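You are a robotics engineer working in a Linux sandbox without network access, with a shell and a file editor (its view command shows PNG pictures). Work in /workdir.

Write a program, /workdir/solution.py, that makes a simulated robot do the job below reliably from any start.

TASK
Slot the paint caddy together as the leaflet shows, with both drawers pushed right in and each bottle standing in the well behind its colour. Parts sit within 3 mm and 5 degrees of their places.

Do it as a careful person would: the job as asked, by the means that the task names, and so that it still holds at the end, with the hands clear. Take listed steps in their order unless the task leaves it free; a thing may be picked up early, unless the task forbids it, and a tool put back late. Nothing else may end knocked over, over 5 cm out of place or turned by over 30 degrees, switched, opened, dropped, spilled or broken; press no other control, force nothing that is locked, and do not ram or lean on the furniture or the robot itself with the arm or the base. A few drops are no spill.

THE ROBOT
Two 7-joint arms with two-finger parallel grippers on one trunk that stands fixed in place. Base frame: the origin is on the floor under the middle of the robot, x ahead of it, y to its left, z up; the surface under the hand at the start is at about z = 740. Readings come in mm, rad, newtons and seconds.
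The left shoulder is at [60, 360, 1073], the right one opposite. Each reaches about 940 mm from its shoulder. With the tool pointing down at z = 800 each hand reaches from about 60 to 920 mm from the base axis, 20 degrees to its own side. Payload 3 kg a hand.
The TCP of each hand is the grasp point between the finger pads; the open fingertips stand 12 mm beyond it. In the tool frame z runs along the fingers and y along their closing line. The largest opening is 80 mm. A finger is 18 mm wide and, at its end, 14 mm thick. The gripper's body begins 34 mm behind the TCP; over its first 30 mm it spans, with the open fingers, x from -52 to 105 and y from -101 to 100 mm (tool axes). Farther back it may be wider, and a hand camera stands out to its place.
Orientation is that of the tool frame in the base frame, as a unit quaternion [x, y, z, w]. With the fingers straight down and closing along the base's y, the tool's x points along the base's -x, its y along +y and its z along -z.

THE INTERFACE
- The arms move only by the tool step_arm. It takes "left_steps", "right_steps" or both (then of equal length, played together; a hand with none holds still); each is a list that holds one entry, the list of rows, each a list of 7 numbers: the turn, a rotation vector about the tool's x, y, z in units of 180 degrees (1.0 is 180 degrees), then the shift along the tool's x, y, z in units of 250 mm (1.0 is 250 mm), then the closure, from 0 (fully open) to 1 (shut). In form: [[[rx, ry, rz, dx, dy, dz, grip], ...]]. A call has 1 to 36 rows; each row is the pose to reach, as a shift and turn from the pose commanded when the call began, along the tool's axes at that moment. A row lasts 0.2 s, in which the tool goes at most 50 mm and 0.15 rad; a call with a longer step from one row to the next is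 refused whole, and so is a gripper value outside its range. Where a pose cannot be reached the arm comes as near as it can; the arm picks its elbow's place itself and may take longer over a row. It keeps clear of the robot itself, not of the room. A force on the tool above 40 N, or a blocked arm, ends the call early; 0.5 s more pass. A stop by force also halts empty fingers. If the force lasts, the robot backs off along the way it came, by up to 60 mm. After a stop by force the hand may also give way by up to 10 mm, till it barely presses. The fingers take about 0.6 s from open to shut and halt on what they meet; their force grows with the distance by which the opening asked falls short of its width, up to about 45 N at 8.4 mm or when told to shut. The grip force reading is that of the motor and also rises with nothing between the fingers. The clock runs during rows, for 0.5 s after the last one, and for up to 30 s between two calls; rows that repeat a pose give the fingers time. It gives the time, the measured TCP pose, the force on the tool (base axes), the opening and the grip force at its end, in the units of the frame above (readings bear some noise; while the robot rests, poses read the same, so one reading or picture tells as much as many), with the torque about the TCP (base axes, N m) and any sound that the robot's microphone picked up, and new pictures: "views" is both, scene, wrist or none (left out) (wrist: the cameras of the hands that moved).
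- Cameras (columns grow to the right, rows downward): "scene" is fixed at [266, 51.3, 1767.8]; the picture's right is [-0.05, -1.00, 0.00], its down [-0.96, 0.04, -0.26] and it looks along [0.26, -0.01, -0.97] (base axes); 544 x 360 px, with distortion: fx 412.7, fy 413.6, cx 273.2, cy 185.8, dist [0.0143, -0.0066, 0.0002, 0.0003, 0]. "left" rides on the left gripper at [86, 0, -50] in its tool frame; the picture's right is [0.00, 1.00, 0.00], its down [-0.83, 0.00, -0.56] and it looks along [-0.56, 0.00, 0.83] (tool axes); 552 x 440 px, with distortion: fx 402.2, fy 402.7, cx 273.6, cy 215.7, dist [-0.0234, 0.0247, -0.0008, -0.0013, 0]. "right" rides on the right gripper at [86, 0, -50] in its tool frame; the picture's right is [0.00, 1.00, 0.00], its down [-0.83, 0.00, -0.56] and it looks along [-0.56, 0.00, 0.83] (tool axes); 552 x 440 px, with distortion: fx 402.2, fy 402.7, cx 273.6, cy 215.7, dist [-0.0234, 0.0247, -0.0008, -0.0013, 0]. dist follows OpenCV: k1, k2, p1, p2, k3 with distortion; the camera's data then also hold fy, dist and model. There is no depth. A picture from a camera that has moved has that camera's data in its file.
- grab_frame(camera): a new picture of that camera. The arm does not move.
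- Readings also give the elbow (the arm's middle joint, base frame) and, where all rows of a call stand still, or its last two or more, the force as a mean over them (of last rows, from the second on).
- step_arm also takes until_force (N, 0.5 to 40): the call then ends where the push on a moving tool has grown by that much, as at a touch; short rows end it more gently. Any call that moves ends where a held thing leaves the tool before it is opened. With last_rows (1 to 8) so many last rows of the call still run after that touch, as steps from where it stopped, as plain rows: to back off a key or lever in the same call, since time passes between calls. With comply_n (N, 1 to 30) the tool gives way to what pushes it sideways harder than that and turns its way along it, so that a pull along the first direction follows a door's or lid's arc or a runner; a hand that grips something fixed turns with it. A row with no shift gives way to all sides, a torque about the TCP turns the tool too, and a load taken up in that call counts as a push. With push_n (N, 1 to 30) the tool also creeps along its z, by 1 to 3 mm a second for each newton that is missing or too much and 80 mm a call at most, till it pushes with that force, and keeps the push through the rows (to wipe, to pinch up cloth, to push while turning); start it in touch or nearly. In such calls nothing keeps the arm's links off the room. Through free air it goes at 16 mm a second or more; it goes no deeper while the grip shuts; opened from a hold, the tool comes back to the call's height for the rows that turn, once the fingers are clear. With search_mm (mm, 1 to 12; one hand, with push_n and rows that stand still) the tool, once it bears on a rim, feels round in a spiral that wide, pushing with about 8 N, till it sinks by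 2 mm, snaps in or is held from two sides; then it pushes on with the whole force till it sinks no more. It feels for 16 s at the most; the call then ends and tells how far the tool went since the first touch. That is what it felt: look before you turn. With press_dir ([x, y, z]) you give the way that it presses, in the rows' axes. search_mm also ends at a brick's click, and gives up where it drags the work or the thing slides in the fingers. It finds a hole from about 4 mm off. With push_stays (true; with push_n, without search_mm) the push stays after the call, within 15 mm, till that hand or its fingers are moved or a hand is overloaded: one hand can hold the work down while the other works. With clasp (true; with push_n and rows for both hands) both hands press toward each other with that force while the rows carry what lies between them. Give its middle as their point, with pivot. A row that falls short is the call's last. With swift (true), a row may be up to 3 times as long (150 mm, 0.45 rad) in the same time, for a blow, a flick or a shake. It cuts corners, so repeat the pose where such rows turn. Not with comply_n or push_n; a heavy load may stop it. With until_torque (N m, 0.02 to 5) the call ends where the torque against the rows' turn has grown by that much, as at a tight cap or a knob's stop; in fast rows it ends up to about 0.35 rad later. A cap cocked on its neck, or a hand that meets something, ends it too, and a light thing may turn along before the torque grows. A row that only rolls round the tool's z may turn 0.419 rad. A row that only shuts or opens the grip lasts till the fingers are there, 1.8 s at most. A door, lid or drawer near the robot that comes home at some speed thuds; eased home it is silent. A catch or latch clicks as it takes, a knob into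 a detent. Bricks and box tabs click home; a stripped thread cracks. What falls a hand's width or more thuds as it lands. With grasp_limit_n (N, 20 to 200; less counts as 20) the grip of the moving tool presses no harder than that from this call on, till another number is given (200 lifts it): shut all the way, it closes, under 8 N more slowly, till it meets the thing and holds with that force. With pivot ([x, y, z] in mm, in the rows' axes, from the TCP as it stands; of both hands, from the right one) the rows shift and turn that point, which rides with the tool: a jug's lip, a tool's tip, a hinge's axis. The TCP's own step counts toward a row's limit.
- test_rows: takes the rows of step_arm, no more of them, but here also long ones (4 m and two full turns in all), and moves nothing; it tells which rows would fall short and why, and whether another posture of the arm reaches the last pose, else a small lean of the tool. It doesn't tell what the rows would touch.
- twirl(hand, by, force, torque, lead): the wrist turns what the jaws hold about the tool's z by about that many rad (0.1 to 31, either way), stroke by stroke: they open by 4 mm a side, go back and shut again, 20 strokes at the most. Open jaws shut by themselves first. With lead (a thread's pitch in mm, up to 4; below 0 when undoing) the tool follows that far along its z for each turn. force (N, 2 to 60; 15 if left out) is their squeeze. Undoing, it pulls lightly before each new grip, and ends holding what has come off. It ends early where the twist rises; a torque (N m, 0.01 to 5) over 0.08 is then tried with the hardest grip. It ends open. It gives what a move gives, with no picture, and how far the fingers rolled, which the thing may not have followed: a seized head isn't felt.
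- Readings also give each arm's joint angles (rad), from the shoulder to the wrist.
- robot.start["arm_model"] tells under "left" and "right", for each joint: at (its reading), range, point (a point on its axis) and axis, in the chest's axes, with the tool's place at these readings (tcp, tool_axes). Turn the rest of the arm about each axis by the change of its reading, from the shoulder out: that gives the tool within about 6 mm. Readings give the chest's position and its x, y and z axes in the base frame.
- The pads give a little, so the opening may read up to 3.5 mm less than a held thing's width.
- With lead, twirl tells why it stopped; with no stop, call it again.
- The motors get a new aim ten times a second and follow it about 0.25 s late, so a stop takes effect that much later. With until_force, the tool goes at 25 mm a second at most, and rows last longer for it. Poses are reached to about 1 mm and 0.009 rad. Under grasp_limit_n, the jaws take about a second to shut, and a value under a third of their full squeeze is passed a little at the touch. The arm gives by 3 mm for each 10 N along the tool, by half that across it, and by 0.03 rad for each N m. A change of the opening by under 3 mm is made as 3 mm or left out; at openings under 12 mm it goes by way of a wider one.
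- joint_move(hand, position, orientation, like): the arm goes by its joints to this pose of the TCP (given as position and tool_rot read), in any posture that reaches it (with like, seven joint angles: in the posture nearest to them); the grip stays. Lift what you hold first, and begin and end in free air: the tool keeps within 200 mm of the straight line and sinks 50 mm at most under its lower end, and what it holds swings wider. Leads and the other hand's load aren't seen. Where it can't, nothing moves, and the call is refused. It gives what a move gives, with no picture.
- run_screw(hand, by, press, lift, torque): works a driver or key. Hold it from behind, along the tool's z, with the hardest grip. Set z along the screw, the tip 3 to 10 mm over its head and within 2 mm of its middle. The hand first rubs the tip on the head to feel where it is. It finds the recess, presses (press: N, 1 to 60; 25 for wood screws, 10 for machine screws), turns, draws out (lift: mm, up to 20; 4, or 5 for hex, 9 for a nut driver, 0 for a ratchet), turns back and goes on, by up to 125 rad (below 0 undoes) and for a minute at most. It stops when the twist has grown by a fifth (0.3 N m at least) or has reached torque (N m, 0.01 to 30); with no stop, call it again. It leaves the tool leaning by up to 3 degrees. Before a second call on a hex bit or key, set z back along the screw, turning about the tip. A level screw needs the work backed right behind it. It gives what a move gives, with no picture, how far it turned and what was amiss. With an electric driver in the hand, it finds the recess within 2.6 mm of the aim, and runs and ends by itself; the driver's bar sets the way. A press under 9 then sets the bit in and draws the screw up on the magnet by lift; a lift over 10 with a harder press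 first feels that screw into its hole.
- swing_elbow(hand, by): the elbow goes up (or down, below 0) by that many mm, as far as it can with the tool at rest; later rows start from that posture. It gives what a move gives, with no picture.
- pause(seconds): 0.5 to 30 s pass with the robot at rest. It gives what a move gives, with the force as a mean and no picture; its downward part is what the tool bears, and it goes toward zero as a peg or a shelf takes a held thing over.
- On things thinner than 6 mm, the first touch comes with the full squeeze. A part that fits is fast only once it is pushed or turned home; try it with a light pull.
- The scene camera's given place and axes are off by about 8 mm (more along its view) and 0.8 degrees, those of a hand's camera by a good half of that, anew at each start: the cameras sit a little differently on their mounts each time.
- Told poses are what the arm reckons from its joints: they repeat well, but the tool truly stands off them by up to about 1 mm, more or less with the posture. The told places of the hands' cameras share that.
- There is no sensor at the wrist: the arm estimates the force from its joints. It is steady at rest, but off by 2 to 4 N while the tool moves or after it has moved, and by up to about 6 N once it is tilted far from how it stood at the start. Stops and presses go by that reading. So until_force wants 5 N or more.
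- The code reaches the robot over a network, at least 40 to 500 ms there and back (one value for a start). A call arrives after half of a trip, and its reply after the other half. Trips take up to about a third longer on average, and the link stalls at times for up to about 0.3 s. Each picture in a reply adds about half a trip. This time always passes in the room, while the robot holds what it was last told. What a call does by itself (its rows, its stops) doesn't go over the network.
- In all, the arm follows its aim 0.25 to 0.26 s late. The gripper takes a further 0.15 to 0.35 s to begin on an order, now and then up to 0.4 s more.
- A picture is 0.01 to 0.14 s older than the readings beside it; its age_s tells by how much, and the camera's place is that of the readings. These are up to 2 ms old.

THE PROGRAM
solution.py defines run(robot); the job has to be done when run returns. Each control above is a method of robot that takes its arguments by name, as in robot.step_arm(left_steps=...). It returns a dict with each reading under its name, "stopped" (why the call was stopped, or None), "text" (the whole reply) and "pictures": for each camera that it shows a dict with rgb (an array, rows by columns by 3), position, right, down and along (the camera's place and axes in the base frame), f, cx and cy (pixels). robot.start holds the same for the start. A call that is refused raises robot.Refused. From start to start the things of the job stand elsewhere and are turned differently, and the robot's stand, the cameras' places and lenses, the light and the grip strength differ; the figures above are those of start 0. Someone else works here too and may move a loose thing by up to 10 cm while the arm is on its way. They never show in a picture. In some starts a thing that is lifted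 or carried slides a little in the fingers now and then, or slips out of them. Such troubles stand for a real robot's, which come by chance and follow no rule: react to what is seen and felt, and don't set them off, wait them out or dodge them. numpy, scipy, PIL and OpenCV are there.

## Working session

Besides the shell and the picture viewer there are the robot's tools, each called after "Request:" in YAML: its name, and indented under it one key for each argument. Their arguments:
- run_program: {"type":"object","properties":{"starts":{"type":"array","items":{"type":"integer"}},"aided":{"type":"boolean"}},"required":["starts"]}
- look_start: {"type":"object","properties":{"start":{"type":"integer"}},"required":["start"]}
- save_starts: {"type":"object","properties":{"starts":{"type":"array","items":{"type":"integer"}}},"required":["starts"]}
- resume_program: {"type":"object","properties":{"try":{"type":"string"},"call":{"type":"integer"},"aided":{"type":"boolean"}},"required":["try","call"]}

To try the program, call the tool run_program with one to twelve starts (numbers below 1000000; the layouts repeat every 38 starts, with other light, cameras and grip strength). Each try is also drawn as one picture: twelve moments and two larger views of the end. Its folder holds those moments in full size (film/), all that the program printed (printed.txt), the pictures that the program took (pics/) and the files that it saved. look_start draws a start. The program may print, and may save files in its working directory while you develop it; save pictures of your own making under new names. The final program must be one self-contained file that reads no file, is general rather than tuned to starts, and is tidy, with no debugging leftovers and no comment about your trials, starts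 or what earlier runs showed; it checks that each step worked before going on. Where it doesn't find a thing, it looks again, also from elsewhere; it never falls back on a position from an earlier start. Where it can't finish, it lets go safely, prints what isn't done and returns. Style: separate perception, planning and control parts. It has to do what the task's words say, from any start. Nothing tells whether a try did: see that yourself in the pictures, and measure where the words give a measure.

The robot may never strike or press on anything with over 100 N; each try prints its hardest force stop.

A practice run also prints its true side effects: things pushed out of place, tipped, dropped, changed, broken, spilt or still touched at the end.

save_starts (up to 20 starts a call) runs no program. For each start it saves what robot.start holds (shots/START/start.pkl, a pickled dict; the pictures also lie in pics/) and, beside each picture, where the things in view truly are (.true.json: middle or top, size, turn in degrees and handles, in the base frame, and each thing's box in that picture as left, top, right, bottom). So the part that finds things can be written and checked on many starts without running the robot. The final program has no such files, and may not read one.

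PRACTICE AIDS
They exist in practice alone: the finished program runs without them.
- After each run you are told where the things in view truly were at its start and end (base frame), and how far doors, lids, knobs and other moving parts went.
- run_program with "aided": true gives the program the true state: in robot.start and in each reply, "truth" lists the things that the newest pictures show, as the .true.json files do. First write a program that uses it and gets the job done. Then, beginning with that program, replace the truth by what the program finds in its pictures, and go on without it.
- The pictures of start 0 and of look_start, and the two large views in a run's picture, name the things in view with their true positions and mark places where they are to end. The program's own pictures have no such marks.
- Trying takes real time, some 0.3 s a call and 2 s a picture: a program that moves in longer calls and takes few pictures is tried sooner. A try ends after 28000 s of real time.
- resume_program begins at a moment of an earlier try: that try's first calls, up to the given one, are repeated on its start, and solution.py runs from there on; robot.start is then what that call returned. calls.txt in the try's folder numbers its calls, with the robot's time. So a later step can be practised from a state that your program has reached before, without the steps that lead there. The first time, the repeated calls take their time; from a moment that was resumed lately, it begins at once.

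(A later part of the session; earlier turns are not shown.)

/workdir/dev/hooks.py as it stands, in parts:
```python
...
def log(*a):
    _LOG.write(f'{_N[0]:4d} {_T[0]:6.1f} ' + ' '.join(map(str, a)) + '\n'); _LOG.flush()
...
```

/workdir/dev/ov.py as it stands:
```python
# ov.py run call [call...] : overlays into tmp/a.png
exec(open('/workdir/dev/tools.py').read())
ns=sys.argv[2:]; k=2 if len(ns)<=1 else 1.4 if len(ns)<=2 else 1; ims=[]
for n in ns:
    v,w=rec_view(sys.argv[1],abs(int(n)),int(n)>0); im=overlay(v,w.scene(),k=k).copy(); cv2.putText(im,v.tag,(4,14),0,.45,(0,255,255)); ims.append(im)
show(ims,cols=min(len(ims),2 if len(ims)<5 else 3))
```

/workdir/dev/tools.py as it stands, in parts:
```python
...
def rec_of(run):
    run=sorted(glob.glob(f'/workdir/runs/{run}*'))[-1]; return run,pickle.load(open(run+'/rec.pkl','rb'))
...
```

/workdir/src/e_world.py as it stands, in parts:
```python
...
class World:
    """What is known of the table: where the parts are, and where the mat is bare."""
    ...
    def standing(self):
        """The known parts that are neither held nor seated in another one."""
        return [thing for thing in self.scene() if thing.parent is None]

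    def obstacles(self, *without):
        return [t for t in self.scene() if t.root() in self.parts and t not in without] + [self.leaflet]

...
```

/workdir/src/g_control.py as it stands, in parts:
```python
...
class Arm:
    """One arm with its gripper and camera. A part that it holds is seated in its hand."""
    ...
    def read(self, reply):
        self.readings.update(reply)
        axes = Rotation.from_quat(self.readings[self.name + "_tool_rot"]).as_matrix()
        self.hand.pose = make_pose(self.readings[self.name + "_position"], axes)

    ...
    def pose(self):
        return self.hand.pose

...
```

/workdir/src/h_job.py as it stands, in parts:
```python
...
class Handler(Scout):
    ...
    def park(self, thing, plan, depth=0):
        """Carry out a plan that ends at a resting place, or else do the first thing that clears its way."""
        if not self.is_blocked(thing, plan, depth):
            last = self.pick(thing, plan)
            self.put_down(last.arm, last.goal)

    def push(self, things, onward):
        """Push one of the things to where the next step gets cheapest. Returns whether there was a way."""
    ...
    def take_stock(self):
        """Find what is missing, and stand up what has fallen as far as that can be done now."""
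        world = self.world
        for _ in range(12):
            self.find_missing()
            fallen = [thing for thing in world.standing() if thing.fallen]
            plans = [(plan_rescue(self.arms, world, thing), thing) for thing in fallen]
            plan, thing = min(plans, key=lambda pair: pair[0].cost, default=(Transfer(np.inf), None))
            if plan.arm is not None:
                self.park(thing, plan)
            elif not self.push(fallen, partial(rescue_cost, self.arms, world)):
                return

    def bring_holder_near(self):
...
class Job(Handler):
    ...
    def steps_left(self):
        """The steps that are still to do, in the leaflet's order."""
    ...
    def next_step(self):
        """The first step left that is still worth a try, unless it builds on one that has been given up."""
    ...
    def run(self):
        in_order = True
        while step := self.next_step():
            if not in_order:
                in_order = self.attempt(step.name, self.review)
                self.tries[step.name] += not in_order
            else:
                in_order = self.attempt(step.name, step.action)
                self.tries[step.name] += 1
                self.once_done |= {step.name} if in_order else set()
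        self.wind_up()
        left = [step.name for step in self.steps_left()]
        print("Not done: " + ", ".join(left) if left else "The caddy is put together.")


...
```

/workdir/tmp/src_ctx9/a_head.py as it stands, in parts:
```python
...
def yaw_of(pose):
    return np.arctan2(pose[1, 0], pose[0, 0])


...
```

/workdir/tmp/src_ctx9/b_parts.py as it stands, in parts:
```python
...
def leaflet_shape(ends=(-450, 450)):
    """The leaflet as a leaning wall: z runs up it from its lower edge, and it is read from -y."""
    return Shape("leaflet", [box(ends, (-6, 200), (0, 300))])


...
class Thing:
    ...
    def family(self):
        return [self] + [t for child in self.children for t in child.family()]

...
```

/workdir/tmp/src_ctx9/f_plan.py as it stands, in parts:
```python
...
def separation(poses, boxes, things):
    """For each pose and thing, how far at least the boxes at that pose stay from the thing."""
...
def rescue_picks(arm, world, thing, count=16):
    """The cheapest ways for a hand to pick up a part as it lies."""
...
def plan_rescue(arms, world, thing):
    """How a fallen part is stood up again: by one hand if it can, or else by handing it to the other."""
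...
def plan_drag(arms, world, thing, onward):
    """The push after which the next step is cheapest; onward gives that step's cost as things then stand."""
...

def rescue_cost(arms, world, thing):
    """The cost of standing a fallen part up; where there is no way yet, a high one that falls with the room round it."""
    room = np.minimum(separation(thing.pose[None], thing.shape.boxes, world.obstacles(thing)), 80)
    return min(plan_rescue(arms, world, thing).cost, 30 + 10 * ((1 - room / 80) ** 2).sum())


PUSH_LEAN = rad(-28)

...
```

Request:
run_program:
  starts: [88,89,90,91,92,93,94,95,96,97,98,99]
  aided: true

```text
start 88: the program ran to its end; ended at 1095 s after 522 calls; force stops 0; side effects: none; picture: runs/041_start88/film.png
truly, at the start (base frame, mm): slotted caddy base middle [709.0, -35.0, 748.0], turned -125.0 degrees; short upright panel middle [588.0, 193.0, 778.0], turned -91.0 degrees; short upright panel middle [630.0, 192.0, 778.0], turned -91.0 degrees; short upright panel middle [672.0, 191.0, 778.0], turned -91.0 degrees; long back panel middle [714.0, 191.0, 778.0], turned -91.0 degrees; caddy top middle [757.0, -300.0, 751.0], turned 84.0 degrees; small caddy drawer middle [657.0, -173.0, 761.0], turned 89.0 degrees; small caddy drawer middle [476.0, -287.0, 761.0], turned -108.0 degrees; sealed red wash middle [451.0, -13.0, 779.0], turned 91.0 degrees; sealed green wash middle [811.0, 250.0, 779.0], turned 56.0 degrees; sealed blue wash middle [656.0, 84.0, 779.0], turned -87.0 degrees; panel holder middle [651.0, 192.0, 748.0], turned -91.0 degrees; pink mould half middle [580.0, 460.0, 749.0], turned -97.0 degrees; clamp bar middle [680.0, 425.0, 745.0], turned -87.0 degrees; paint caddy leaflet middle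 [929.0, -30.0, 873.0], turned -90.0 degrees
truly, at the end (base frame, mm): slotted caddy base middle [664.0, -41.0, 748.0], turned -91.0 degrees; short upright panel middle [661.0, -40.0, 778.0], turned -1.0 degrees; short upright panel middle [660.0, -106.0, 778.0], turned -1.0 degrees; short upright panel middle [661.0, 25.0, 778.0], turned -1.0 degrees; long back panel middle [698.0, -41.0, 778.0], turned -91.0 degrees; caddy top middle [665.0, -41.0, 812.0], turned -91.0 degrees; small caddy drawer middle [661.0, -73.0, 777.0], turned -91.0 degrees; small caddy drawer middle [662.0, -8.0, 777.0], turned -91.0 degrees; sealed red wash middle [662.0, -2.0, 849.0], turned 4.0 degrees; sealed green wash middle [661.0, -41.0, 849.0], turned -36.0 degrees; sealed blue wash middle [660.0, -79.0, 849.0], turned -83.0 degrees; pink mould half middle [580.0, 460.0, 749.0], turned -97.0 degrees; model barrel middle [475.0, -665.0, 752.0], turned -90.0 degrees; figurine middle [565.0, -655.0, 753.0], turned -75.0 degrees; mould clamp base middle [625.0, 640.0, 774.0], turned -90.0 degrees; clamp bar middle [680.0, 425.0, 745.0], turned -87.0 degrees
truly, parts that move: brown box left front ear turns from 90 (shut) to 0 (open) degrees: -0 at the start, -0 to -0 on the way, -0 at the end
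back panel: the back panel has slipped out of the fingers
back panel: the back panel has slipped out of the fingers
back panel: the way to the place of the back panel is not free
back panel: the way to the place of the back panel is not free
second drawer: the drawer has slipped out of the fingers
The caddy is put together.

start 89: the program ran to its end; ended at 589 s after 330 calls; force stops 0; side effects: none; picture: runs/041_start89/film.png
truly, at the start (base frame, mm): slotted caddy base middle [687.0, 66.0, 748.0], turned -167.0 degrees; short upright panel middle [651.0, 281.0, 778.0], turned -106.0 degrees; short upright panel middle [691.0, 270.0, 778.0], turned -106.0 degrees; short upright panel middle [731.0, 258.0, 778.0], turned -106.0 degrees; long back panel middle [772.0, 246.0, 778.0], turned -106.0 degrees; caddy top middle [756.0, -120.0, 751.0], turned -84.0 degrees; small caddy drawer middle [620.0, -104.0, 761.0], turned 18.0 degrees; small caddy drawer middle [527.0, -240.0, 761.0], turned 37.0 degrees; sealed red wash middle [474.0, 20.0, 779.0], turned -99.0 degrees; sealed green wash middle [570.0, 118.0, 779.0], turned -77.0 degrees; sealed blue wash middle [521.0, -67.0, 779.0], turned 47.0 degrees; panel holder middle [711.0, 264.0, 748.0], turned -106.0 degrees; pink mould half middle [580.0, 510.0, 749.0], turned -97.0 degrees; clamp bar middle [680.0, 475.0, 745.0], turned -87.0 degrees
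truly, at the end (base frame, mm): slotted caddy base middle [682.0, 61.0, 748.0], turned -90.0 degrees; short upright panel middle [679.0, 61.0, 778.0], turned 0.0 degrees; short upright panel middle [679.0, 127.0, 778.0], turned 0.0 degrees; short upright panel middle [679.0, -5.0, 778.0], turned 0.0 degrees; long back panel middle [716.0, 61.0, 778.0], turned -90.0 degrees; caddy top middle [683.0, 61.0, 812.0], turned -90.0 degrees; small caddy drawer middle [680.0, 28.0, 777.0], turned -90.0 degrees; small caddy drawer middle [679.0, 94.0, 777.0], turned -90.0 degrees; sealed red wash middle [679.0, 99.0, 849.0], turned 168.0 degrees; sealed green wash middle [679.0, 61.0, 848.0], turned 24.0 degrees; sealed blue wash middle [679.0, 23.0, 849.0], turned -61.0 degrees; model barrel middle [475.0, -615.0, 752.0], turned -90.0 degrees; pink mould half middle [580.0, 510.0, 749.0], turned -97.0 degrees; figurine middle [565.0, -605.0, 753.0], turned -75.0 degrees; brown box left front ear middle [464.0, -714.0, 741.0], turned to -0.0 degrees (shut 90.0, open 0.0); model altar middle [655.0, -610.0, 750.0], turned -99.0 degrees
truly, parts that move: brown box left side turns from 90 (shut) to 0 (open) degrees: -0 at the start, -0 to -0 on the way, -0 at the end; brown box left front ear turns from 90 (shut) to 0 (open) degrees: -0 at the start, -0 to -0 on the way, -0 at the end
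clearing round the base: the top has been moved
The caddy is put together.

start 90: the program ran to its end; ended at 595 s after 328 calls; force stops 0; side effects: none; picture: runs/041_start90/film.png
truly, at the start (base frame, mm): slotted caddy base middle [566.0, -77.0, 748.0], turned 74.0 degrees; short upright panel middle [602.0, 156.0, 778.0], turned -95.0 degrees; short upright panel middle [643.0, 152.0, 778.0], turned -95.0 degrees; short upright panel middle [685.0, 148.0, 778.0], turned -95.0 degrees; long back panel middle [727.0, 144.0, 778.0], turned -95.0 degrees; caddy top middle [697.0, -302.0, 751.0], turned 5.0 degrees; small caddy drawer middle [567.0, -226.0, 761.0], turned 86.0 degrees; small caddy drawer middle [435.0, -271.0, 761.0], turned 29.0 degrees; sealed red wash middle [702.0, -163.0, 779.0], turned 35.0 degrees; sealed green wash middle [708.0, -63.0, 779.0], turned -72.0 degrees; sealed blue wash middle [776.0, 23.0, 779.0], turned 76.0 degrees; panel holder middle [664.0, 150.0, 748.0], turned -95.0 degrees; clamp bar middle [680.0, 375.0, 745.0], turned -87.0 degrees; pink mould half middle [580.0, 410.0, 749.0], turned -97.0 degrees; sealed casting stone tub middle [950.0, 255.0, 813.0], turned -98.0 degrees; brass thumb nut middle [739.0, 555.0, 747.0], turned 90.0 degrees
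truly, at the end (base frame, mm): slotted caddy base middle [585.0, -81.0, 748.0], turned -104.0 degrees; short upright panel middle [566.0, -144.0, 778.0], turned -13.0 degrees; long back panel middle [618.0, -89.0, 778.0], turned -104.0 degrees; caddy top middle [586.0, -81.0, 812.0], turned -104.0 degrees; sealed red wash middle [591.0, -42.0, 849.0], turned 95.0 degrees; sealed green wash middle [583.0, -79.0, 849.0], turned -146.0 degrees; sealed blue wash middle [573.0, -117.0, 849.0], turned -29.0 degrees; pink mould half middle [580.0, 410.0, 749.0], turned -97.0 degrees; model barrel middle [475.0, -715.0, 752.0], turned -90.0 degrees; mould clamp base middle [625.0, 590.0, 774.0], turned -90.0 degrees; figurine middle [565.0, -705.0, 753.0], turned -75.0 degrees; clamp bar middle [680.0, 375.0, 745.0], turned -87.0 degrees
The caddy is put together.

start 91: the program ran to its end; ended at 490 s after 278 calls; force stops 0; side effects: none; picture: runs/041_start91/film.png
truly, at the start (base frame, mm): slotted caddy base middle [809.0, 132.0, 748.0], turned -61.0 degrees; short upright panel middle [685.0, 317.0, 778.0], turned -88.0 degrees; short upright panel middle [727.0, 318.0, 778.0], turned -88.0 degrees; short upright panel middle [769.0, 320.0, 778.0], turned -88.0 degrees; long back panel middle [810.0, 321.0, 778.0], turned -88.0 degrees; caddy top middle [912.0, -238.0, 751.0], turned -47.0 degrees; small caddy drawer middle [719.0, -68.0, 761.0], turned 171.0 degrees; small caddy drawer middle [607.0, -186.0, 761.0], turned -78.0 degrees; sealed red wash middle [797.0, -113.0, 779.0], turned 154.0 degrees; sealed green wash middle [670.0, 31.0, 779.0], turned 140.0 degrees; sealed blue wash middle [847.0, -1.0, 779.0], turned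 -25.0 degrees; panel holder middle [748.0, 319.0, 748.0], turned -88.0 degrees; pink mould half middle [680.0, 560.0, 749.0], turned -97.0 degrees; clamp bar middle [780.0, 525.0, 745.0], turned -87.0 degrees
truly, at the end (base frame, mm): slotted caddy base middle [544.0, 163.0, 748.0], turned -44.0 degrees; short upright panel middle [494.0, 206.0, 778.0], turned 46.0 degrees; long back panel middle [567.0, 188.0, 778.0], turned -44.0 degrees; caddy top middle [544.0, 164.0, 811.0], turned -44.0 degrees; sealed red wash middle [514.0, 188.0, 848.0], turned 107.0 degrees; sealed green wash middle [542.0, 160.0, 848.0], turned 94.0 degrees; sealed blue wash middle [568.0, 135.0, 848.0], turned -54.0 degrees; model barrel middle [575.0, -565.0, 752.0], turned -90.0 degrees; brown box left front ear middle [564.0, -664.0, 741.0], turned to -0.0 degrees (shut 90.0, open 0.0); figurine middle [665.0, -555.0, 753.0], turned -75.0 degrees
truly, parts that move: brown box left front ear turns from 90 (shut) to 0 (open) degrees: -0 at the start, -0 to -0 on the way, -0 at the end
The caddy is put together.

start 92: the program ran to its end; ended at 515 s after 292 calls; force stops 0; side effects: none; picture: runs/041_start92/film.png
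truly, at the start (base frame, mm): slotted caddy base middle [667.0, -29.0, 748.0], turned 16.0 degrees; short upright panel middle [584.0, 208.0, 778.0], turned -75.0 degrees; short upright panel middle [625.0, 219.0, 778.0], turned -75.0 degrees; short upright panel middle [666.0, 230.0, 778.0], turned -75.0 degrees; long back panel middle [706.0, 240.0, 778.0], turned -75.0 degrees; caddy top middle [816.0, -339.0, 751.0], turned -35.0 degrees; small caddy drawer middle [581.0, -157.0, 761.0], turned 86.0 degrees; small caddy drawer middle [571.0, -313.0, 761.0], turned -110.0 degrees; sealed red wash middle [780.0, -145.0, 779.0], turned -26.0 degrees; sealed green wash middle [792.0, -28.0, 779.0], turned 140.0 degrees; sealed blue wash middle [724.0, -148.0, 779.0], turned -175.0 degrees; panel holder middle [645.0, 224.0, 748.0], turned -75.0 degrees; pink mould half middle [580.0, 460.0, 749.0], turned -97.0 degrees; clamp bar middle [680.0, 425.0, 745.0], turned -87.0 degrees
truly, at the end (base frame, mm): slotted caddy base middle [664.0, 21.0, 748.0], turned -74.0 degrees; short upright panel middle [660.0, 20.0, 778.0], turned -163.0 degrees; short upright panel middle [642.0, 84.0, 778.0], turned 16.0 degrees; short upright panel middle [679.0, -43.0, 778.0], turned -163.0 degrees; long back panel middle [696.0, 31.0, 778.0], turned -74.0 degrees; caddy top middle [664.0, 22.0, 812.0], turned -74.0 degrees; small caddy drawer middle [670.0, -11.0, 777.0], turned -74.0 degrees; small caddy drawer middle [651.0, 52.0, 777.0], turned -74.0 degrees; sealed red wash middle [650.0, 58.0, 848.0], turned 79.0 degrees; sealed green wash middle [661.0, 21.0, 848.0], turned 61.0 degrees; sealed blue wash middle [672.0, -16.0, 849.0], turned -8.0 degrees; pink mould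 half middle [580.0, 460.0, 749.0], turned -97.0 degrees; model barrel middle [475.0, -665.0, 752.0], turned -90.0 degrees; figurine middle [565.0, -655.0, 753.0], turned -75.0 degrees; mould clamp base middle [625.0, 640.0, 774.0], turned -90.0 degrees; clamp bar middle [680.0, 425.0, 745.0], turned -87.0 degrees
The caddy is put together.

start 93: the program ran to its end; ended at 534 s after 308 calls; force stops 0; side effects: none; picture: runs/041_start93/film.png
truly, at the start (base frame, mm): slotted caddy base middle [655.0, -26.0, 748.0], turned -115.0 degrees; short upright panel middle [593.0, 174.0, 778.0], turned -64.0 degrees; short upright panel middle [631.0, 192.0, 778.0], turned -64.0 degrees; short upright panel middle [668.0, 210.0, 778.0], turned -64.0 degrees; long back panel middle [706.0, 229.0, 778.0], turned -64.0 degrees; caddy top middle [713.0, -205.0, 751.0], turned 92.0 degrees; small caddy drawer middle [561.0, -177.0, 761.0], turned -17.0 degrees; small caddy drawer middle [603.0, -269.0, 761.0], turned -78.0 degrees; sealed red wash middle [465.0, -289.0, 779.0], turned -127.0 degrees; sealed green wash middle [422.0, 134.0, 779.0], turned -85.0 degrees; sealed blue wash middle [466.0, -153.0, 779.0], turned -34.0 degrees; panel holder middle [649.0, 201.0, 748.0], turned -64.0 degrees; clamp bar middle [680.0, 425.0, 745.0], turned -87.0 degrees; pink mould half middle [580.0, 460.0, 749.0], turned -97.0 degrees
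truly, at the end (base frame, mm): slotted caddy base middle [664.0, -20.0, 748.0], turned -91.0 degrees; short upright panel middle [661.0, -20.0, 778.0], turned -1.0 degrees; short upright panel middle [662.0, 46.0, 778.0], turned -1.0 degrees; short upright panel middle [660.0, -86.0, 778.0], turned -1.0 degrees; long back panel middle [698.0, -21.0, 778.0], turned -91.0 degrees; caddy top middle [665.0, -20.0, 812.0], turned -91.0 degrees; small caddy drawer middle [661.0, -53.0, 777.0], turned -91.0 degrees; small caddy drawer middle [662.0, 13.0, 777.0], turned -91.0 degrees; sealed red wash middle [662.0, 19.0, 849.0], turned -44.0 degrees; sealed green wash middle [661.0, -20.0, 849.0], turned 2.0 degrees; sealed blue wash middle [660.0, -58.0, 849.0], turned -79.0 degrees; pink mould half middle [580.0, 460.0, 749.0], turned -97.0 degrees; model barrel middle [475.0, -665.0, 752.0], turned -90.0 degrees; figurine middle [565.0, -655.0, 753.0], turned -75.0 degrees; mould clamp base middle [625.0, 640.0, 774.0], turned -90.0 degrees; clamp bar middle [680.0, 425.0, 745.0], turned -87.0 degrees
truly, parts that move: brown box left front ear turns from 90 (shut) to 0 (open) degrees: -0 at the start, -0 to -0 on the way, -0 at the end
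The caddy is put together.

start 94: the program ran to its end; ended at 561 s after 296 calls; force stops 0; side effects: none; picture: runs/041_start94/film.png
truly, at the start (base frame, mm): slotted caddy base middle [622.0, -44.0, 748.0], turned -3.0 degrees; short upright panel middle [605.0, 221.0, 778.0], turned -99.0 degrees; short upright panel middle [647.0, 214.0, 778.0], turned -99.0 degrees; short upright panel middle [688.0, 207.0, 778.0], turned -99.0 degrees; long back panel middle [730.0, 201.0, 778.0], turned -99.0 degrees; caddy top middle [770.0, -317.0, 751.0], turned 2.0 degrees; small caddy drawer middle [605.0, -175.0, 761.0], turned 11.0 degrees; small caddy drawer middle [591.0, -270.0, 761.0], turned -70.0 degrees; sealed red wash middle [801.0, -73.0, 779.0], turned -77.0 degrees; sealed green wash middle [816.0, 54.0, 779.0], turned 13.0 degrees; sealed blue wash middle [743.0, -93.0, 779.0], turned -95.0 degrees; panel holder middle [667.0, 211.0, 748.0], turned -99.0 degrees; pink mould half middle [630.0, 460.0, 749.0], turned -97.0 degrees; clamp bar middle [730.0, 425.0, 745.0], turned -87.0 degrees
truly, at the end (base frame, mm): slotted caddy base middle [585.0, -20.0, 748.0], turned -87.0 degrees; short upright panel middle [584.0, -86.0, 778.0], turned 3.0 degrees; long back panel middle [618.0, -19.0, 778.0], turned -87.0 degrees; caddy top middle [585.0, -20.0, 812.0], turned -87.0 degrees; small caddy drawer middle [580.0, 13.0, 777.0], turned -87.0 degrees; small caddy drawer middle [583.0, -53.0, 777.0], turned -87.0 degrees; sealed red wash middle [579.0, 18.0, 849.0], turned 179.0 degrees; sealed green wash middle [582.0, -21.0, 849.0], turned -45.0 degrees; sealed blue wash middle [584.0, -59.0, 849.0], turned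 60.0 degrees; model barrel middle [525.0, -665.0, 752.0], turned -90.0 degrees; pink mould half middle [630.0, 460.0, 749.0], turned -97.0 degrees; figurine middle [615.0, -655.0, 753.0], turned -75.0 degrees
The caddy is put together.

start 95: the program ran to its end; ended at 601 s after 289 calls; force stops 0; side effects: none; picture: runs/041_start95/film.png
truly, at the start (base frame, mm): slotted caddy base middle [700.0, -13.0, 748.0], turned -120.0 degrees; short upright panel middle [552.0, 228.0, 778.0], turned -96.0 degrees; short upright panel middle [594.0, 224.0, 778.0], turned -96.0 degrees; short upright panel middle [636.0, 220.0, 778.0], turned -96.0 degrees; long back panel middle [678.0, 216.0, 778.0], turned -96.0 degrees; caddy top middle [739.0, -313.0, 751.0], turned 102.0 degrees; small caddy drawer middle [548.0, -186.0, 761.0], turned -168.0 degrees; small caddy drawer middle [565.0, -279.0, 761.0], turned -71.0 degrees; sealed red wash middle [748.0, 124.0, 779.0], turned 172.0 degrees; sealed green wash middle [577.0, -68.0, 779.0], turned -131.0 degrees; sealed blue wash middle [799.0, -138.0, 779.0], turned -73.0 degrees; panel holder middle [615.0, 222.0, 748.0], turned -96.0 degrees; pink mould half middle [580.0, 460.0, 749.0], turned -97.0 degrees; clamp bar middle [680.0, 425.0, 745.0], turned -87.0 degrees
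truly, at the end (base frame, mm): slotted caddy base middle [464.0, 104.0, 748.0], turned -45.0 degrees; short upright panel middle [461.0, 101.0, 778.0], turned 44.0 degrees; short upright panel middle [508.0, 54.0, 778.0], turned -135.0 degrees; short upright panel middle [415.0, 147.0, 778.0], turned 45.0 degrees; long back panel middle [487.0, 127.0, 778.0], turned -45.0 degrees; caddy top middle [464.0, 104.0, 811.0], turned -45.0 degrees; small caddy drawer middle [438.0, 124.0, 777.0], turned -46.0 degrees; small caddy drawer middle [485.0, 78.0, 777.0], turned -45.0 degrees; sealed red wash middle [435.0, 128.0, 848.0], turned 123.0 degrees; sealed green wash middle [462.0, 101.0, 848.0], turned -174.0 degrees; sealed blue wash middle [489.0, 74.0, 848.0], turned -90.0 degrees; pink mould half middle [580.0, 460.0, 749.0], turned -97.0 degrees; model barrel middle [475.0, -665.0, 752.0], turned -90.0 degrees; figurine middle [565.0, -655.0, 753.0], turned -75.0 degrees; mould clamp base middle [625.0, 640.0, 774.0], turned -90.0 degrees; clamp bar middle [680.0, 425.0, 745.0], turned -87.0 degrees
The caddy is put together.

start 96: the program ran to its end; ended at 1080 s after 473 calls; force stops 0; side effects: none; picture: runs/041_start96/film.png
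truly, at the start (base frame, mm): slotted caddy base middle [716.0, -43.0, 748.0], turned 83.0 degrees; short upright panel middle [618.0, 132.0, 778.0], turned -91.0 degrees; short upright panel middle [660.0, 131.0, 778.0], turned -91.0 degrees; short upright panel middle [701.0, 130.0, 778.0], turned -91.0 degrees; long back panel middle [743.0, 130.0, 778.0], turned -91.0 degrees; caddy top middle [779.0, -334.0, 751.0], turned 80.0 degrees; small caddy drawer middle [507.0, -169.0, 761.0], turned -158.0 degrees; small caddy drawer middle [707.0, -183.0, 761.0], turned -102.0 degrees; sealed red wash middle [567.0, -57.0, 779.0], turned 33.0 degrees; sealed green wash middle [818.0, 230.0, 779.0], turned 14.0 degrees; sealed blue wash middle [521.0, 8.0, 779.0], turned -33.0 degrees; panel holder middle [680.0, 131.0, 748.0], turned -91.0 degrees; paint caddy leaflet middle [964.0, -63.0, 873.0], turned -87.0 degrees; pink mould half middle [630.0, 460.0, 749.0], turned -97.0 degrees; clamp bar middle [730.0, 425.0, 745.0], turned -87.0 degrees
truly, at the end (base frame, mm): slotted caddy base middle [724.0, -60.0, 748.0], turned -88.0 degrees; short upright panel middle [722.0, -126.0, 778.0], turned 2.0 degrees; long back panel middle [758.0, -59.0, 778.0], turned 92.0 degrees; caddy top middle [725.0, -60.0, 811.0], turned -89.0 degrees; small caddy drawer middle [722.0, -93.0, 777.0], turned -88.0 degrees; sealed red wash middle [720.0, -22.0, 848.0], turned 129.0 degrees; sealed green wash middle [721.0, -61.0, 848.0], turned -60.0 degrees; sealed blue wash middle [722.0, -99.0, 848.0], turned -77.0 degrees; model barrel middle [525.0, -665.0, 752.0], turned -90.0 degrees; pink mould half middle [630.0, 460.0, 749.0], turned -97.0 degrees; figurine middle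 [615.0, -655.0, 753.0], turned -75.0 degrees
truly, parts that move: brown box left lid wing turns from 90 (shut) to 0 (open) degrees: 0 at the start, 0 to 0 on the way, 0 at the end
back panel: the back panel is not in its place
back panel: the back panel has slipped out of the fingers
The caddy is put together.

start 97: the program ran to its end; ended at 524 s after 271 calls; force stops 0; side effects: none; picture: runs/041_start97/film.png
truly, at the start (base frame, mm): slotted caddy base middle [586.0, 3.0, 748.0], turned 31.0 degrees; short upright panel middle [555.0, 242.0, 778.0], turned -111.0 degrees; short upright panel middle [595.0, 227.0, 778.0], turned -111.0 degrees; short upright panel middle [634.0, 212.0, 778.0], turned -111.0 degrees; long back panel middle [673.0, 196.0, 778.0], turned -111.0 degrees; caddy top middle [774.0, -256.0, 751.0], turned -100.0 degrees; small caddy drawer middle [518.0, -175.0, 761.0], turned -83.0 degrees; small caddy drawer middle [655.0, -159.0, 761.0], turned 16.0 degrees; sealed red wash middle [746.0, -127.0, 779.0], turned -156.0 degrees; sealed green wash middle [835.0, 8.0, 779.0], turned 169.0 degrees; sealed blue wash middle [832.0, -58.0, 779.0], turned 69.0 degrees; panel holder middle [614.0, 219.0, 748.0], turned -111.0 degrees
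truly, at the end (base frame, mm): long back panel middle [618.0, 20.0, 778.0], turned -88.0 degrees; caddy top middle [585.0, 20.0, 812.0], turned -88.0 degrees; sealed red wash middle [579.0, 58.0, 849.0], turned -64.0 degrees; sealed green wash middle [581.0, 19.0, 849.0], turned 99.0 degrees; sealed blue wash middle [582.0, -19.0, 849.0], turned 45.0 degrees; model barrel middle [525.0, -665.0, 752.0], turned -90.0 degrees; pink mould half middle [630.0, 460.0, 749.0], turned -97.0 degrees; figurine middle [615.0, -655.0, 753.0], turned -75.0 degrees
The caddy is put together.

start 98: the program ran to its end; ended at 533 s after 298 calls; force stops 0; side effects: none; picture: runs/041_start98/film.png
truly, at the start (base frame, mm): slotted caddy base middle [753.0, -116.0, 748.0], turned -157.0 degrees; short upright panel middle [686.0, 111.0, 778.0], turned -74.0 degrees; short upright panel middle [727.0, 122.0, 778.0], turned -74.0 degrees; short upright panel middle [767.0, 133.0, 778.0], turned -74.0 degrees; long back panel middle [808.0, 145.0, 778.0], turned -74.0 degrees; caddy top middle [791.0, -335.0, 751.0], turned -100.0 degrees; small caddy drawer middle [669.0, -251.0, 761.0], turned -82.0 degrees; small caddy drawer middle [539.0, -326.0, 761.0], turned -95.0 degrees; sealed red wash middle [456.0, -178.0, 779.0], turned 147.0 degrees; sealed green wash middle [585.0, 2.0, 779.0], turned -49.0 degrees; sealed blue wash middle [856.0, -219.0, 779.0], turned -170.0 degrees; panel holder middle [747.0, 128.0, 748.0], turned -74.0 degrees; pink mould half middle [630.0, 410.0, 749.0], turned -97.0 degrees; clamp bar middle [730.0, 375.0, 745.0], turned -87.0 degrees
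truly, at the end (base frame, mm): slotted caddy base middle [664.0, -82.0, 748.0], turned -121.0 degrees; short upright panel middle [695.0, -23.0, 778.0], turned -31.0 degrees; short upright panel middle [627.0, -136.0, 778.0], turned -31.0 degrees; long back panel middle [693.0, -99.0, 778.0], turned -121.0 degrees; caddy top middle [665.0, -82.0, 812.0], turned -121.0 degrees; sealed red wash middle [681.0, -47.0, 849.0], turned 57.0 degrees; sealed green wash middle [661.0, -80.0, 848.0], turned -176.0 degrees; sealed blue wash middle [642.0, -112.0, 849.0], turned 144.0 degrees; model barrel middle [525.0, -715.0, 752.0], turned -90.0 degrees; mould clamp base middle [675.0, 590.0, 774.0], turned -90.0 degrees
second drawer: the drawer has slipped out of the fingers
The caddy is put together.

start 99: the program ran to its end; ended at 568 s after 334 calls; force stops 0; side effects: none; picture: runs/041_start99/film.png
truly, at the start (base frame, mm): slotted caddy base middle [700.0, -83.0, 748.0], turned -92.0 degrees; short upright panel middle [571.0, 89.0, 778.0], turned -56.0 degrees; short upright panel middle [605.0, 112.0, 778.0], turned -56.0 degrees; short upright panel middle [640.0, 136.0, 778.0], turned -56.0 degrees; long back panel middle [675.0, 159.0, 778.0], turned -56.0 degrees; caddy top middle [785.0, -310.0, 751.0], turned 90.0 degrees; small caddy drawer middle [549.0, -218.0, 761.0], turned -127.0 degrees; small caddy drawer middle [644.0, -338.0, 761.0], turned -141.0 degrees; sealed red wash middle [845.0, -143.0, 779.0], turned 93.0 degrees; sealed green wash middle [609.0, -17.0, 779.0], turned 133.0 degrees; sealed blue wash middle [643.0, -213.0, 779.0], turned -23.0 degrees; panel holder middle [623.0, 124.0, 748.0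], turned -56.0 degrees; pink mould half middle [630.0, 410.0, 749.0], turned -97.0 degrees; clamp bar middle [730.0, 375.0, 745.0], turned -87.0 degrees
truly, at the end (base frame, mm): sealed red wash middle [491.0, -22.0, 849.0], turned 155.0 degrees; sealed blue wash middle [701.0, -100.0, 779.0], turned -90.0 degrees; pink mould half middle [630.0, 410.0, 749.0], turned -97.0 degrees; model barrel middle [525.0, -715.0, 752.0], turned -90.0 degrees
blue bottle: the blue bottle has slipped out of the fingers
blue bottle: no blue bottle is ready to be taken
blue bottle: no blue bottle is ready to be taken
blue bottle: no blue bottle is ready to be taken
blue bottle: no blue bottle is ready to be taken
blue bottle: no blue bottle is ready to be taken
blue bottle: no blue bottle is ready to be taken
blue bottle: no blue bottle is ready to be taken
Not done: blue bottle
```

```bash
cd /workdir; python dev/st.py 041; grep "leant\|hardest" runs/041*/log.txt | head
```

```text
041_start88 J1 1.4 J3 0.7 swing 10 jm 7 picks 16 hover 62 lineup 12 feel 10 dr 4 conf F/N 0 0 reach 0 front [-37.4, -37.2]
     115 226.3 SETBACK fetch>pick>lift>move the back panel has slipped out of the fingers
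     123 243.5 SPACE back panel panel holder [714.61 190.69 777.57] tilt 0.0
     134 268.3 SETBACK fetch>pick>lift>move the back panel has slipped out of the fingers
     142 285.2 SPACE back panel fallen [725.96 213.96 759.42] tilt 87.0
     167  341.4 HELD back panel d=[2.58 0.11 5.01] r=[-0.16 1. 0.15] sup=[ 0.97 32. ] cpu0.9
     173  353.3 HELD back panel d=[-0.39 -0.06 -3.4 ] r=[ 0.33 1.91 -0.13] sup=[ 0.94 64. ] cpu0.8
     219 456.0 SETBACK park>put_down>slot_in>hover the way to the place of the back panel is not free
     269 568.4 SETBACK put_away>put_down>slot_in>hover the way to the place of the back panel is not free
     286 606.4 SPACE back panel fallen [424.3 198.51 769.03] tilt 180.0
     386 804.7 SETBACK set_down>travel>go>move the drawer has slipped out of the fingers
     394 821.5 SPACE drawer fallen [ 634.83 -227.94 773.24] tilt 90.0
041_start89 J1 1.2 J3 0.6 swing 12 jm 6 picks 13 hover 10 lineup 11 feel 8 dr 4 conf F/N 0 9 reach 0 front [-37.4, -37.4]
     111 200.1 SETBACK make_room>park>pick>grip the top has been moved
041_start90 J1 1.4 J3 0.9 swing 18 jm 5 picks 11 hover 13 lineup 13 feel 11 dr 4 conf F/N 0 9 reach 0 front [-37.0, -36.9]
041_start91 J1 1.6 J3 0.9 swing 6 jm 3 picks 11 hover 10 lineup 10 feel 8 dr 4 conf F/N 0 0 reach 0 front [-37.5, -37.4]
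041_start92 J1 1.2 J3 0.7 swing 7 jm 5 picks 11 hover 10 lineup 10 feel 8 dr 4 conf F/N 0 0 reach 0 front [-37.4, -37.2]
041_start93 J1 1.0 J3 0.7 swing 3 jm 4 picks 12 hover 10 lineup 12 feel 8 dr 4 conf F/N 0 0 reach 0 front [-37.2, -37.2]
041_start94 J1 1.4 J3 0.9 swing 14 jm 5 picks 11 hover 10 lineup 10 feel 8 dr 4 conf F/N 0 0 reach 0 front [-37.5, -37.2]
041_start95 J1 1.3 J3 0.9 swing 7 jm 5 picks 11 hover 10 lineup 11 feel 8 dr 4 conf F/N 0 0 reach 0 front [-37.9, -37.4]
041_start96 J1 1.1 J3 0.7 swing 13 jm 7 picks 15 hover 22 lineup 16 feel 12 dr 4 conf F/N 0 1 reach 0 front [-37.2, -37.0]
      49   99.1 HELD short panel d=[-0.03 -0.22 8.51] r=[ 0.08 -1.25 0.06] sup=[ 0.95 64. ] cpu0.5
     153  323.6 HELD back panel d=[5.29 0.07 3.8 ] r=[-0.02 11.77 0.45] sup=[ 0.83 23. ] cpu1.0
     165  359.7 HELD back panel d=[9.38 0.09 6.19] r=[-0.35 18.57 0.28] sup=[ 0.83 18. ] cpu1.2
     175  391.6 HELD back panel d=[16.75 -0.52 5.03] r=[ 0.23 37.52 0.04] sup=[ 0.76 38. ] cpu1.2
     184  421.7 HELD back panel d=[ 5.55 -0.3 4.21] r=[-0.49 10.93 0.24] sup=[ 0.83 23. ] cpu1.1
     200  464.3 HELD back panel d=[18.23 -0.3 6.39] r=[ 0.32 40.39 0.2 ] sup=[ 0.78 40. ] cpu1.2
     225 528.7 SETBACK attempt>fit_part>slot_in>confirm the back panel is not in its place
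     231 541.6 SPACE back panel fallen [753.52 -53.63 782.45] tilt 5.0
     246  578.1 HELD back panel d=[5.29 0.27 4.12] r=[-0.58 11.45 0.56] sup=[ 0.84 19. ] cpu1.2
     249 591.6 SETBACK slot_in>hover>regrip>feel the back panel has slipped out of the fingers
     258 611.8 SPACE back panel fallen [548.02 325.9 770.03] tilt 180.0
     291  681.6 HELD back panel d=[19.91 -0.45 9.18] r=[ 0.27 42.33 0.04] sup=[ 0.76 45. ] cpu1.1
     300  711.9 HELD back panel d=[14.02 -0.31 11.11] r=[ 0.37 27.85 0.15] sup=[ 0.77 30. ] cpu1.3
041_start97 J1 1.0 J3 0.7 swing 7 jm 7 picks 10 hover 10 lineup 10 feel 8 dr 4 conf F/N 0 0 reach 0 front [-37.5, -37.2]
041_start98 J1 1.3 J3 0.8 swing 5 jm 4 picks 12 hover 10 lineup 10 feel 8 dr 4 conf F/N 0 0 reach 0 front [-37.0, -37.0]
     195 343.8 SETBACK set_down>travel>go>move the drawer has slipped out of the fingers
041_start99 J1 0.7 J3 1.3 swing 12 jm 6 picks 12 hover 9 lineup 10 feel 7 dr 4 conf F/N 0 0 reach 0 front [-38.0, -37.5]
      98  161.8 HELD short panel d=[0.8 0.1 9.92] r=[ 0.25 -0.41 0.37] sup=[ 0.75 48. ] cpu0.5
     245 389.2 SETBACK hover>travel>go>move the blue bottle has slipped out of the fingers
     253 403.9 SPACE blue bottle fallen [ 559.75 -145.91 752.31] tilt 91.0
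     253 403.9 SETBACK attempt>fit_bottle>fit_part>fetch no blue bottle is ready to be taken
     253 403.9 SETBACK attempt>fit_bottle>fit_part>fetch no blue bottle is ready to be taken
     253 403.9 SETBACK attempt>fit_bottle>fit_part>fetch no blue bottle is ready to be taken
     253 403.9 SETBACK attempt>fit_bottle>fit_part>fetch no blue bottle is ready to be taken
     253 403.9 SETBACK attempt>fit_bottle>fit_part>fetch no blue bottle is ready to be taken
     253 403.9 SETBACK attempt>fit_bottle>fit_part>fetch no blue bottle is ready to be taken
     253 403.9 SETBACK attempt>fit_bottle>fit_part>fetch no blue bottle is ready to be taken
```

```bash
cd /workdir && cat > dev/sh.sh <<'E'
#!/bin/bash
# sh.sh run from to [regex] [width]
awk -v a=$2 -v b=$3 '$1>=a && $1<=b' /workdir/runs/$1*/log.txt | grep -v "= push" | grep -E "${4:-.}" | sed -E 's/fit_short_panel>|fit_part>|fetch>|fit_drawer>|fit_bottle>|attempt>|slot_in>| cpu[0-9]\.[0-9]|panel //g; s/  +/ /g; s/ J \[.*//' | cut -c1-${5:-170}
E
bash dev/sh.sh 041_start99 253 340 "=====|PICK|SPACE|DRAG" | uniq | tail -14; python dev/ov.py 041_start99 249 253
```

```text
 253 403.9 ===== fit_part
 253 403.9 ===== recover
 253 403.9 ===== fit_part
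 253 403.9 ===== recover
 253 403.9 ===== fit_part
 253 403.9 ===== recover
 253 403.9 ===== fit_part
 253 403.9 PICK green bottle 0.0 l w24 lean 0>0 tcp [ 0. 0. 49.]
 275 464.3 ===== fit_part
 275 464.3 ===== park
 275 464.3 PICK blue bottle 5.6 r w24 lean 29>58 tcp [ 9. 0. 10.] l w24 lean 58>15 tcp [ 0. 0. 51.]
 308 524.2 PICK red bottle 1.5 r w24 lean 15>15 tcp [ 0. 0. 51.]
 328 556.1 ===== inspect
 332 563.8 ===== recover
```

View /workdir/tmp/a.png

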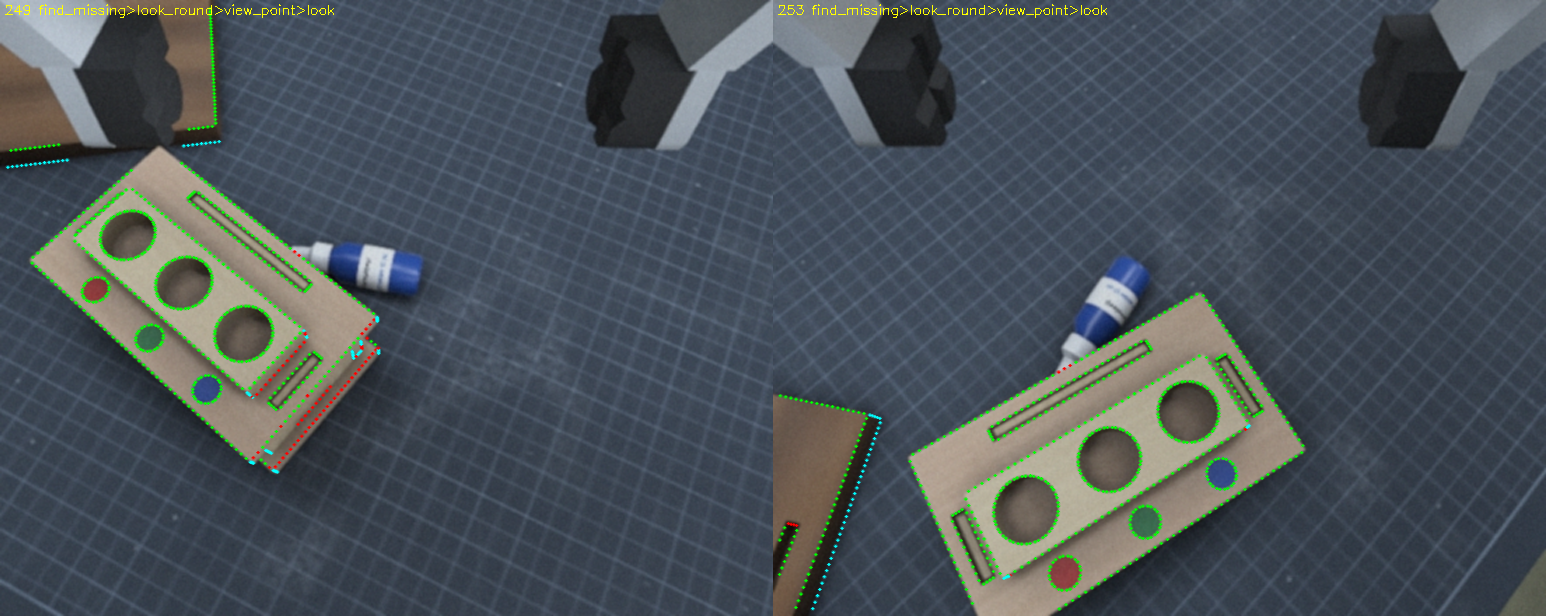

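```bash
cd /workdir && cat > dev/e42.py <<'E'
exec(open('/workdir/dev/tools.py').read())
import pickle,time
st=pickle.load(open(glob.glob('/workdir/shots/*/start.pkl')[0],'rb'))
arms=[Arm(None,n,dict(st)) for n in('right','left')]
def world_at(run,n):
    path,rec=rec_of(run); s=rec['states'][n]
    w=World(); hands=[a.hand for a in arms]; allp=w.parts+hands
    for t,(p,loc,ch) in zip(allp,s['parts']): t.parent=None if p is None else allp[p]; t.children=[allp[c] for c in ch]; t.local=loc
    for t,f in zip(allp,s.get('fallen',[])): t.fallen=f
    w.site=s.get('site'); w.missing=[allp[k] for k in s['missing']]; w.bare=np.unpackbits(s['bare'])[:w.bare.size].reshape(w.bare.shape).astype(bool)
    w.leaflet.pose=s['leaf'][0]; w.leaflet.shape=leaflet_shape(tuple(s['leaf'][1])); w.dot_votes=s['votes']
    return w
if __name__=='__main__' and len(sys.argv)>2:
  for n in sys.argv[2:]:
    w=world_at(sys.argv[1],int(n))
    print([(t.name,t.pose[:3,3].round().tolist(),round(np.degrees(yaw_of(t.pose)))) for t in w.standing()])
    for t in [t for t in w.standing() if t.fallen]:
        print(t.name,t.pose.round(2)[:3].tolist())
        for a in arms: print(a.name,[round(p.cost,1) for p in rescue_picks(a,w,t)])
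        t0=time.time(); print('rescue',plan_rescue(arms,w,t).cost,time.time()-t0)
        t0=time.time(); d=plan_drag(arms,w,t,lambda:rescue_cost(arms,w,t)); print('drag',d.cost,d.way,time.time()-t0)
        t0=time.time(); d=plan_drag(arms,w,w.base,lambda:rescue_cost(arms,w,t)); print('drag base',d.cost,d.way,time.time()-t0)
        print('sep',separation(t.pose[None],t.shape.boxes,w.obstacles(t)).round(1))
E
python dev/e42.py 041_start99 253 275
```

```text
[('panel holder', [622.0, 124.0, 740.0], -56), ('base', [486.0, -60.0, 740.0], -104), ('red bottle', [841.0, -142.0, 740.0], -1), ('green bottle', [772.0, 174.0, 740.0], 9), ('blue bottle', [560.0, -146.0, 752.0], -160)]
blue bottle [[-0.19, -0.95, -0.24, 559.75], [-0.07, -0.23, 0.97, -145.91], [-0.98, 0.2, -0.02, 752.31]]
right []
left []
rescue inf 0.9832048416137695
drag inf None 0.8008434772491455
drag base 5.307881651273805 [ 8.38 33.98  0.  ] 8.771265506744385
sep [[ 89.4  33.5   8.9  23.2  21.9 255.1 254.4  22.9  65.   43.1  15.9 278.4]]
[('panel holder', [622.0, 125.0, 740.0], -56), ('base', [485.0, -60.0, 741.0], -104), ('red bottle', [841.0, -142.0, 740.0], -1), ('blue bottle', [560.0, -146.0, 752.0], -160)]
blue bottle [[-0.19, -0.95, -0.24, 560.42], [-0.07, -0.23, 0.97, -146.47], [-0.98, 0.2, -0.02, 752.36]]
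right [np.float64(2.0), np.float64(2.0)]
left [np.float64(3.7)]
rescue 5.578244939502851 1.102470874786377
drag inf None 0.8053553104400635
drag base 5.298229257104428 [ 4.82 19.41  0.  ] 9.07936716079712
sep [[ 90.2  34.6   9.3  23.6  22.3 254.4  47.2  23.3  65.7  43.8  16.3 277.8]]
```

```bash
cd /workdir && python - <<'E'
p='src/h_job.py'; s=open(p).read()
old='''            elif not self.push(fallen, partial(rescue_cost, self.arms, world)):
                return
'''
new='''            elif not self.push(fallen + world.hemming_in(fallen), partial(rescue_cost, self.arms, world, fallen)):
                return
'''
assert old in s; s=s.replace(old,new)
old='''        in_order = True
        while step := self.next_step():
'''
new='''        in_order, fewest_left = True, np.inf
        while step := self.next_step():
'''
assert old in s; s=s.replace(old,new)
old='''                self.once_done |= {step.name} if in_order else set()
'''
new='''                self.once_done |= {step.name} if in_order else set()
            if len(self.steps_left()) < fewest_left:
                # What has been given up may work now that the table has changed.
                fewest_left, self.tries = len(self.steps_left()), Counter()
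'''
assert old in s; s=s.replace(old,new)
open(p,'w').write(s)
p='src/f_plan.py'; s=open(p).read()
old=s[s.index("def rescue_cost("):s.index("PUSH_LEAN = ")]
new='''def is_near(thing, others, distance):
    return separation(thing.pose[None], thing.shape.boxes, others).min() < distance


def rescue_cost(arms, world, fallen, pushed):
    """The cost of standing up a fallen part after a push; where there is no way yet, a high one that falls with the room."""
    costs = []
    for thing in [pushed] if pushed in fallen else fallen:
        room = np.minimum(separation(thing.pose[None], thing.shape.boxes, world.obstacles(thing)), 80)
        costs.append(min(plan_rescue(arms, world, thing).cost, 30 + 10 * ((1 - room / 80) ** 2).sum()))
    return min(costs) + 2 * (pushed not in fallen)


'''
s=s.replace(old,new)
open(p,'w').write(s)
p='src/h_job.py'; s=open(p).read()
old='''            if plan.arm is not None:
                self.park(thing, plan)
            elif not self.push(fallen + world.hemming_in(fallen), partial(rescue_cost, self.arms, world, fallen)):
                return
'''
new='''            hemming_in = world.base in world.standing() and any(is_near(t, world.base.family(), 50) for t in fallen)
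            if plan.arm is not None:
                self.park(thing, plan)
            elif not self.push(fallen + [world.base] * hemming_in, partial(rescue_cost, self.arms, world, fallen)):
                return
'''
assert old in s; s=s.replace(old,new)
open(p,'w').write(s)
E
bash dev/sh.sh 041_start88 162 192 "" 150 | grep -v "set_opening" | head -40
```

```text
 163 331.6 l park>pick>hand_over>move 8 [519.4, 168.8, 1085.7] F [1, 0, -1] w 61.5
 164 332.7 l hand_over>withdraw>go>raise_elbow swing_elbow [519.4, 168.5, 1085.5] F [1, 0, -1] w 61.5
 164 332.7 TEXT left hand out of reach, approached as far as the arm can: row 1 [-0.422, -0.204, 0.513, 2.372, 1.176, 1.218, -3.002]
 165 338.7 l hand_over>withdraw>go>move 26 [400.9, 480.3, 1080.0] F [2, -1, 1] w 61.5
 166 341.4 l pick>hand_over>withdraw>unwind joint_move [400.5, 480.1, 1079.8] F [1, -1, 0] w 61.5
 167 341.4 r LOOK take_stock>park>pick>hand_over HELD back d=[2.58 0.11 5.01] r=[-0.16 1. 0.15] sup=[ 0.97 32. ] 
 168 346.7 r hover>travel>go>move 15 [719.7, 162.1, 957.0] F [-2, -1, -2] w 5.5
 169 346.7 r LOOK park>put_down>hover green bottle:0.8/0.2 HELD back d=[-0.25 -0.11 -0.24] r=[-0. 0.09 0.06] sup=[ 1. 32.] 
 170 348.5 r hover>travel>go>move 2 [725.5, 161.4, 957.0] F [-2, 0, 1] w 5.5
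 171 348.5 r LOOK park>put_down>hover green bottle:0.2/0.0 HELD back d=[0.4 0.24 0.39] r=[-0.05 -0.15 -0.08] sup=[ 1. 32.] 
 172 353.3 r view_point>travel>go>move 17 [579.7, 123.7, 963.4] F [-2, 0, 0] w 5.5
 173 353.3 r LOOK hover>find_missing>look_round>view_point base:0.9/0.1 blue bottle:0.2/0.0 holder:FOUND[652. 192.] HELD back d=[-0.39 -0.06 -3.4 ] r=
 174 357.7 r view_point>travel>go>move 11 [664.8, 93.9, 963.2] F [-2, 1, 0] w 5.5
 175 357.7 r LOOK hover>find_missing>look_round>view_point holder:0.5/0.1 base:0.3/0.1 green bottle:0.8/0.0 HELD back d=[0.02 0. 0.07] r=[-0.32 -0.04 
 176 362.8 r view_point>travel>go>move 18 [552.7, 186.6, 963.4] F [-1, 1, 0] w 5.5
 177 362.8 r LOOK hover>find_missing>look_round>view_point holder:0.9/0.1 base:0.4/0.0 blue bottle:0.2/0.0 HELD back d=[-0.03 0. -0.11] r=[0.07 0.06 0
 178 365.4 r hover>travel>go>raise_elbow swing_elbow [553.2, 186.3, 963.6] F [0, 0, -1] w 5.5
 178 365.4 TEXT right hand out of reach, approached as far as the arm can: row 1 [0.967, 0.703, -0.182, 1.325, 0.133, 1.124, 0.716]
 179 371.0 r hover>travel>go>move 24 [721.7, 164.4, 954.9] F [-2, 3, 0] w 5.5
 180 371.0 r LOOK park>put_down>hover green bottle:0.8/0.0 HELD back d=[0.09 0.13 0.09] r=[-0.14 -0.04 0.05] sup=[ 1. 30.] 
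 181 373.0 r hover>travel>go>raise_elbow swing_elbow [721.0, 165.4, 954.5] F [-2, 2, 0] w 5.5
 181 373.0 TEXT right hand out of reach, approached as far as the arm can: row 1 [0.433, 0.942, 0.255, 1.126, 0.672, 0.747, -1.438]
 182 374.3 r hover>travel>go>move 2 [726.5, 165.1, 954.4] F [-3, -1, 1] w 5.5
 183 374.3 r LOOK park>put_down>hover green bottle:1.2/0.0 HELD back d=[ 0.05 -0.04 0.05] r=[ 0. -0.02 0.03] sup=[ 1. 30.] 
 184 379.1 r view_point>travel>go>move 17 [580.5, 124.8, 963.2] F [-1, -1, 0] w 5.5
 185 379.1 r LOOK hover>find_missing>look_round>view_point base:0.4/0.1 blue bottle:0.3/0.0 holder:FOUND[652. 193.] HELD back d=[-0.02 0.06 -0.09] r=[
 186 383.0 r view_point>travel>go>move 11 [666.6, 94.6, 963.5] F [-3, 0, 1] w 5.5
 187 383.0 r LOOK hover>find_missing>look_round>view_point holder:0.7/0.1 base:0.7/0.1 green bottle:1.2/0.0 blue bottle:0.6/0.0 HELD back d=[ 0.03 -0.
 188 388.2 r view_point>travel>go>move 18 [553.9, 187.1, 963.0] F [-2, 2, 2] w 5.5
 189 388.2 r LOOK hover>find_missing>look_round>view_point holder:0.8/0.1 base:0.6/0.1 blue bottle:0.3/0.0 HELD back d=[-0.05 0.33 -0.2 ] r=[ 0.02 0.1
 190 395.0 r hover>travel>go>move 24 [721.2, 165.2, 954.6] F [-3, 1, 1] w 5.5
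 191 395.0 r LOOK park>put_down>hover green bottle:0.7/0.0 HELD back d=[ 0.14 -0.13 0.13] r=[-0.05 -0.05 0.13] sup=[ 1. 30.] 
 192 396.8 r hover>travel>go>move 2 [726.7, 164.6, 954.8] F [-1, 2, 0] w 5.5
```

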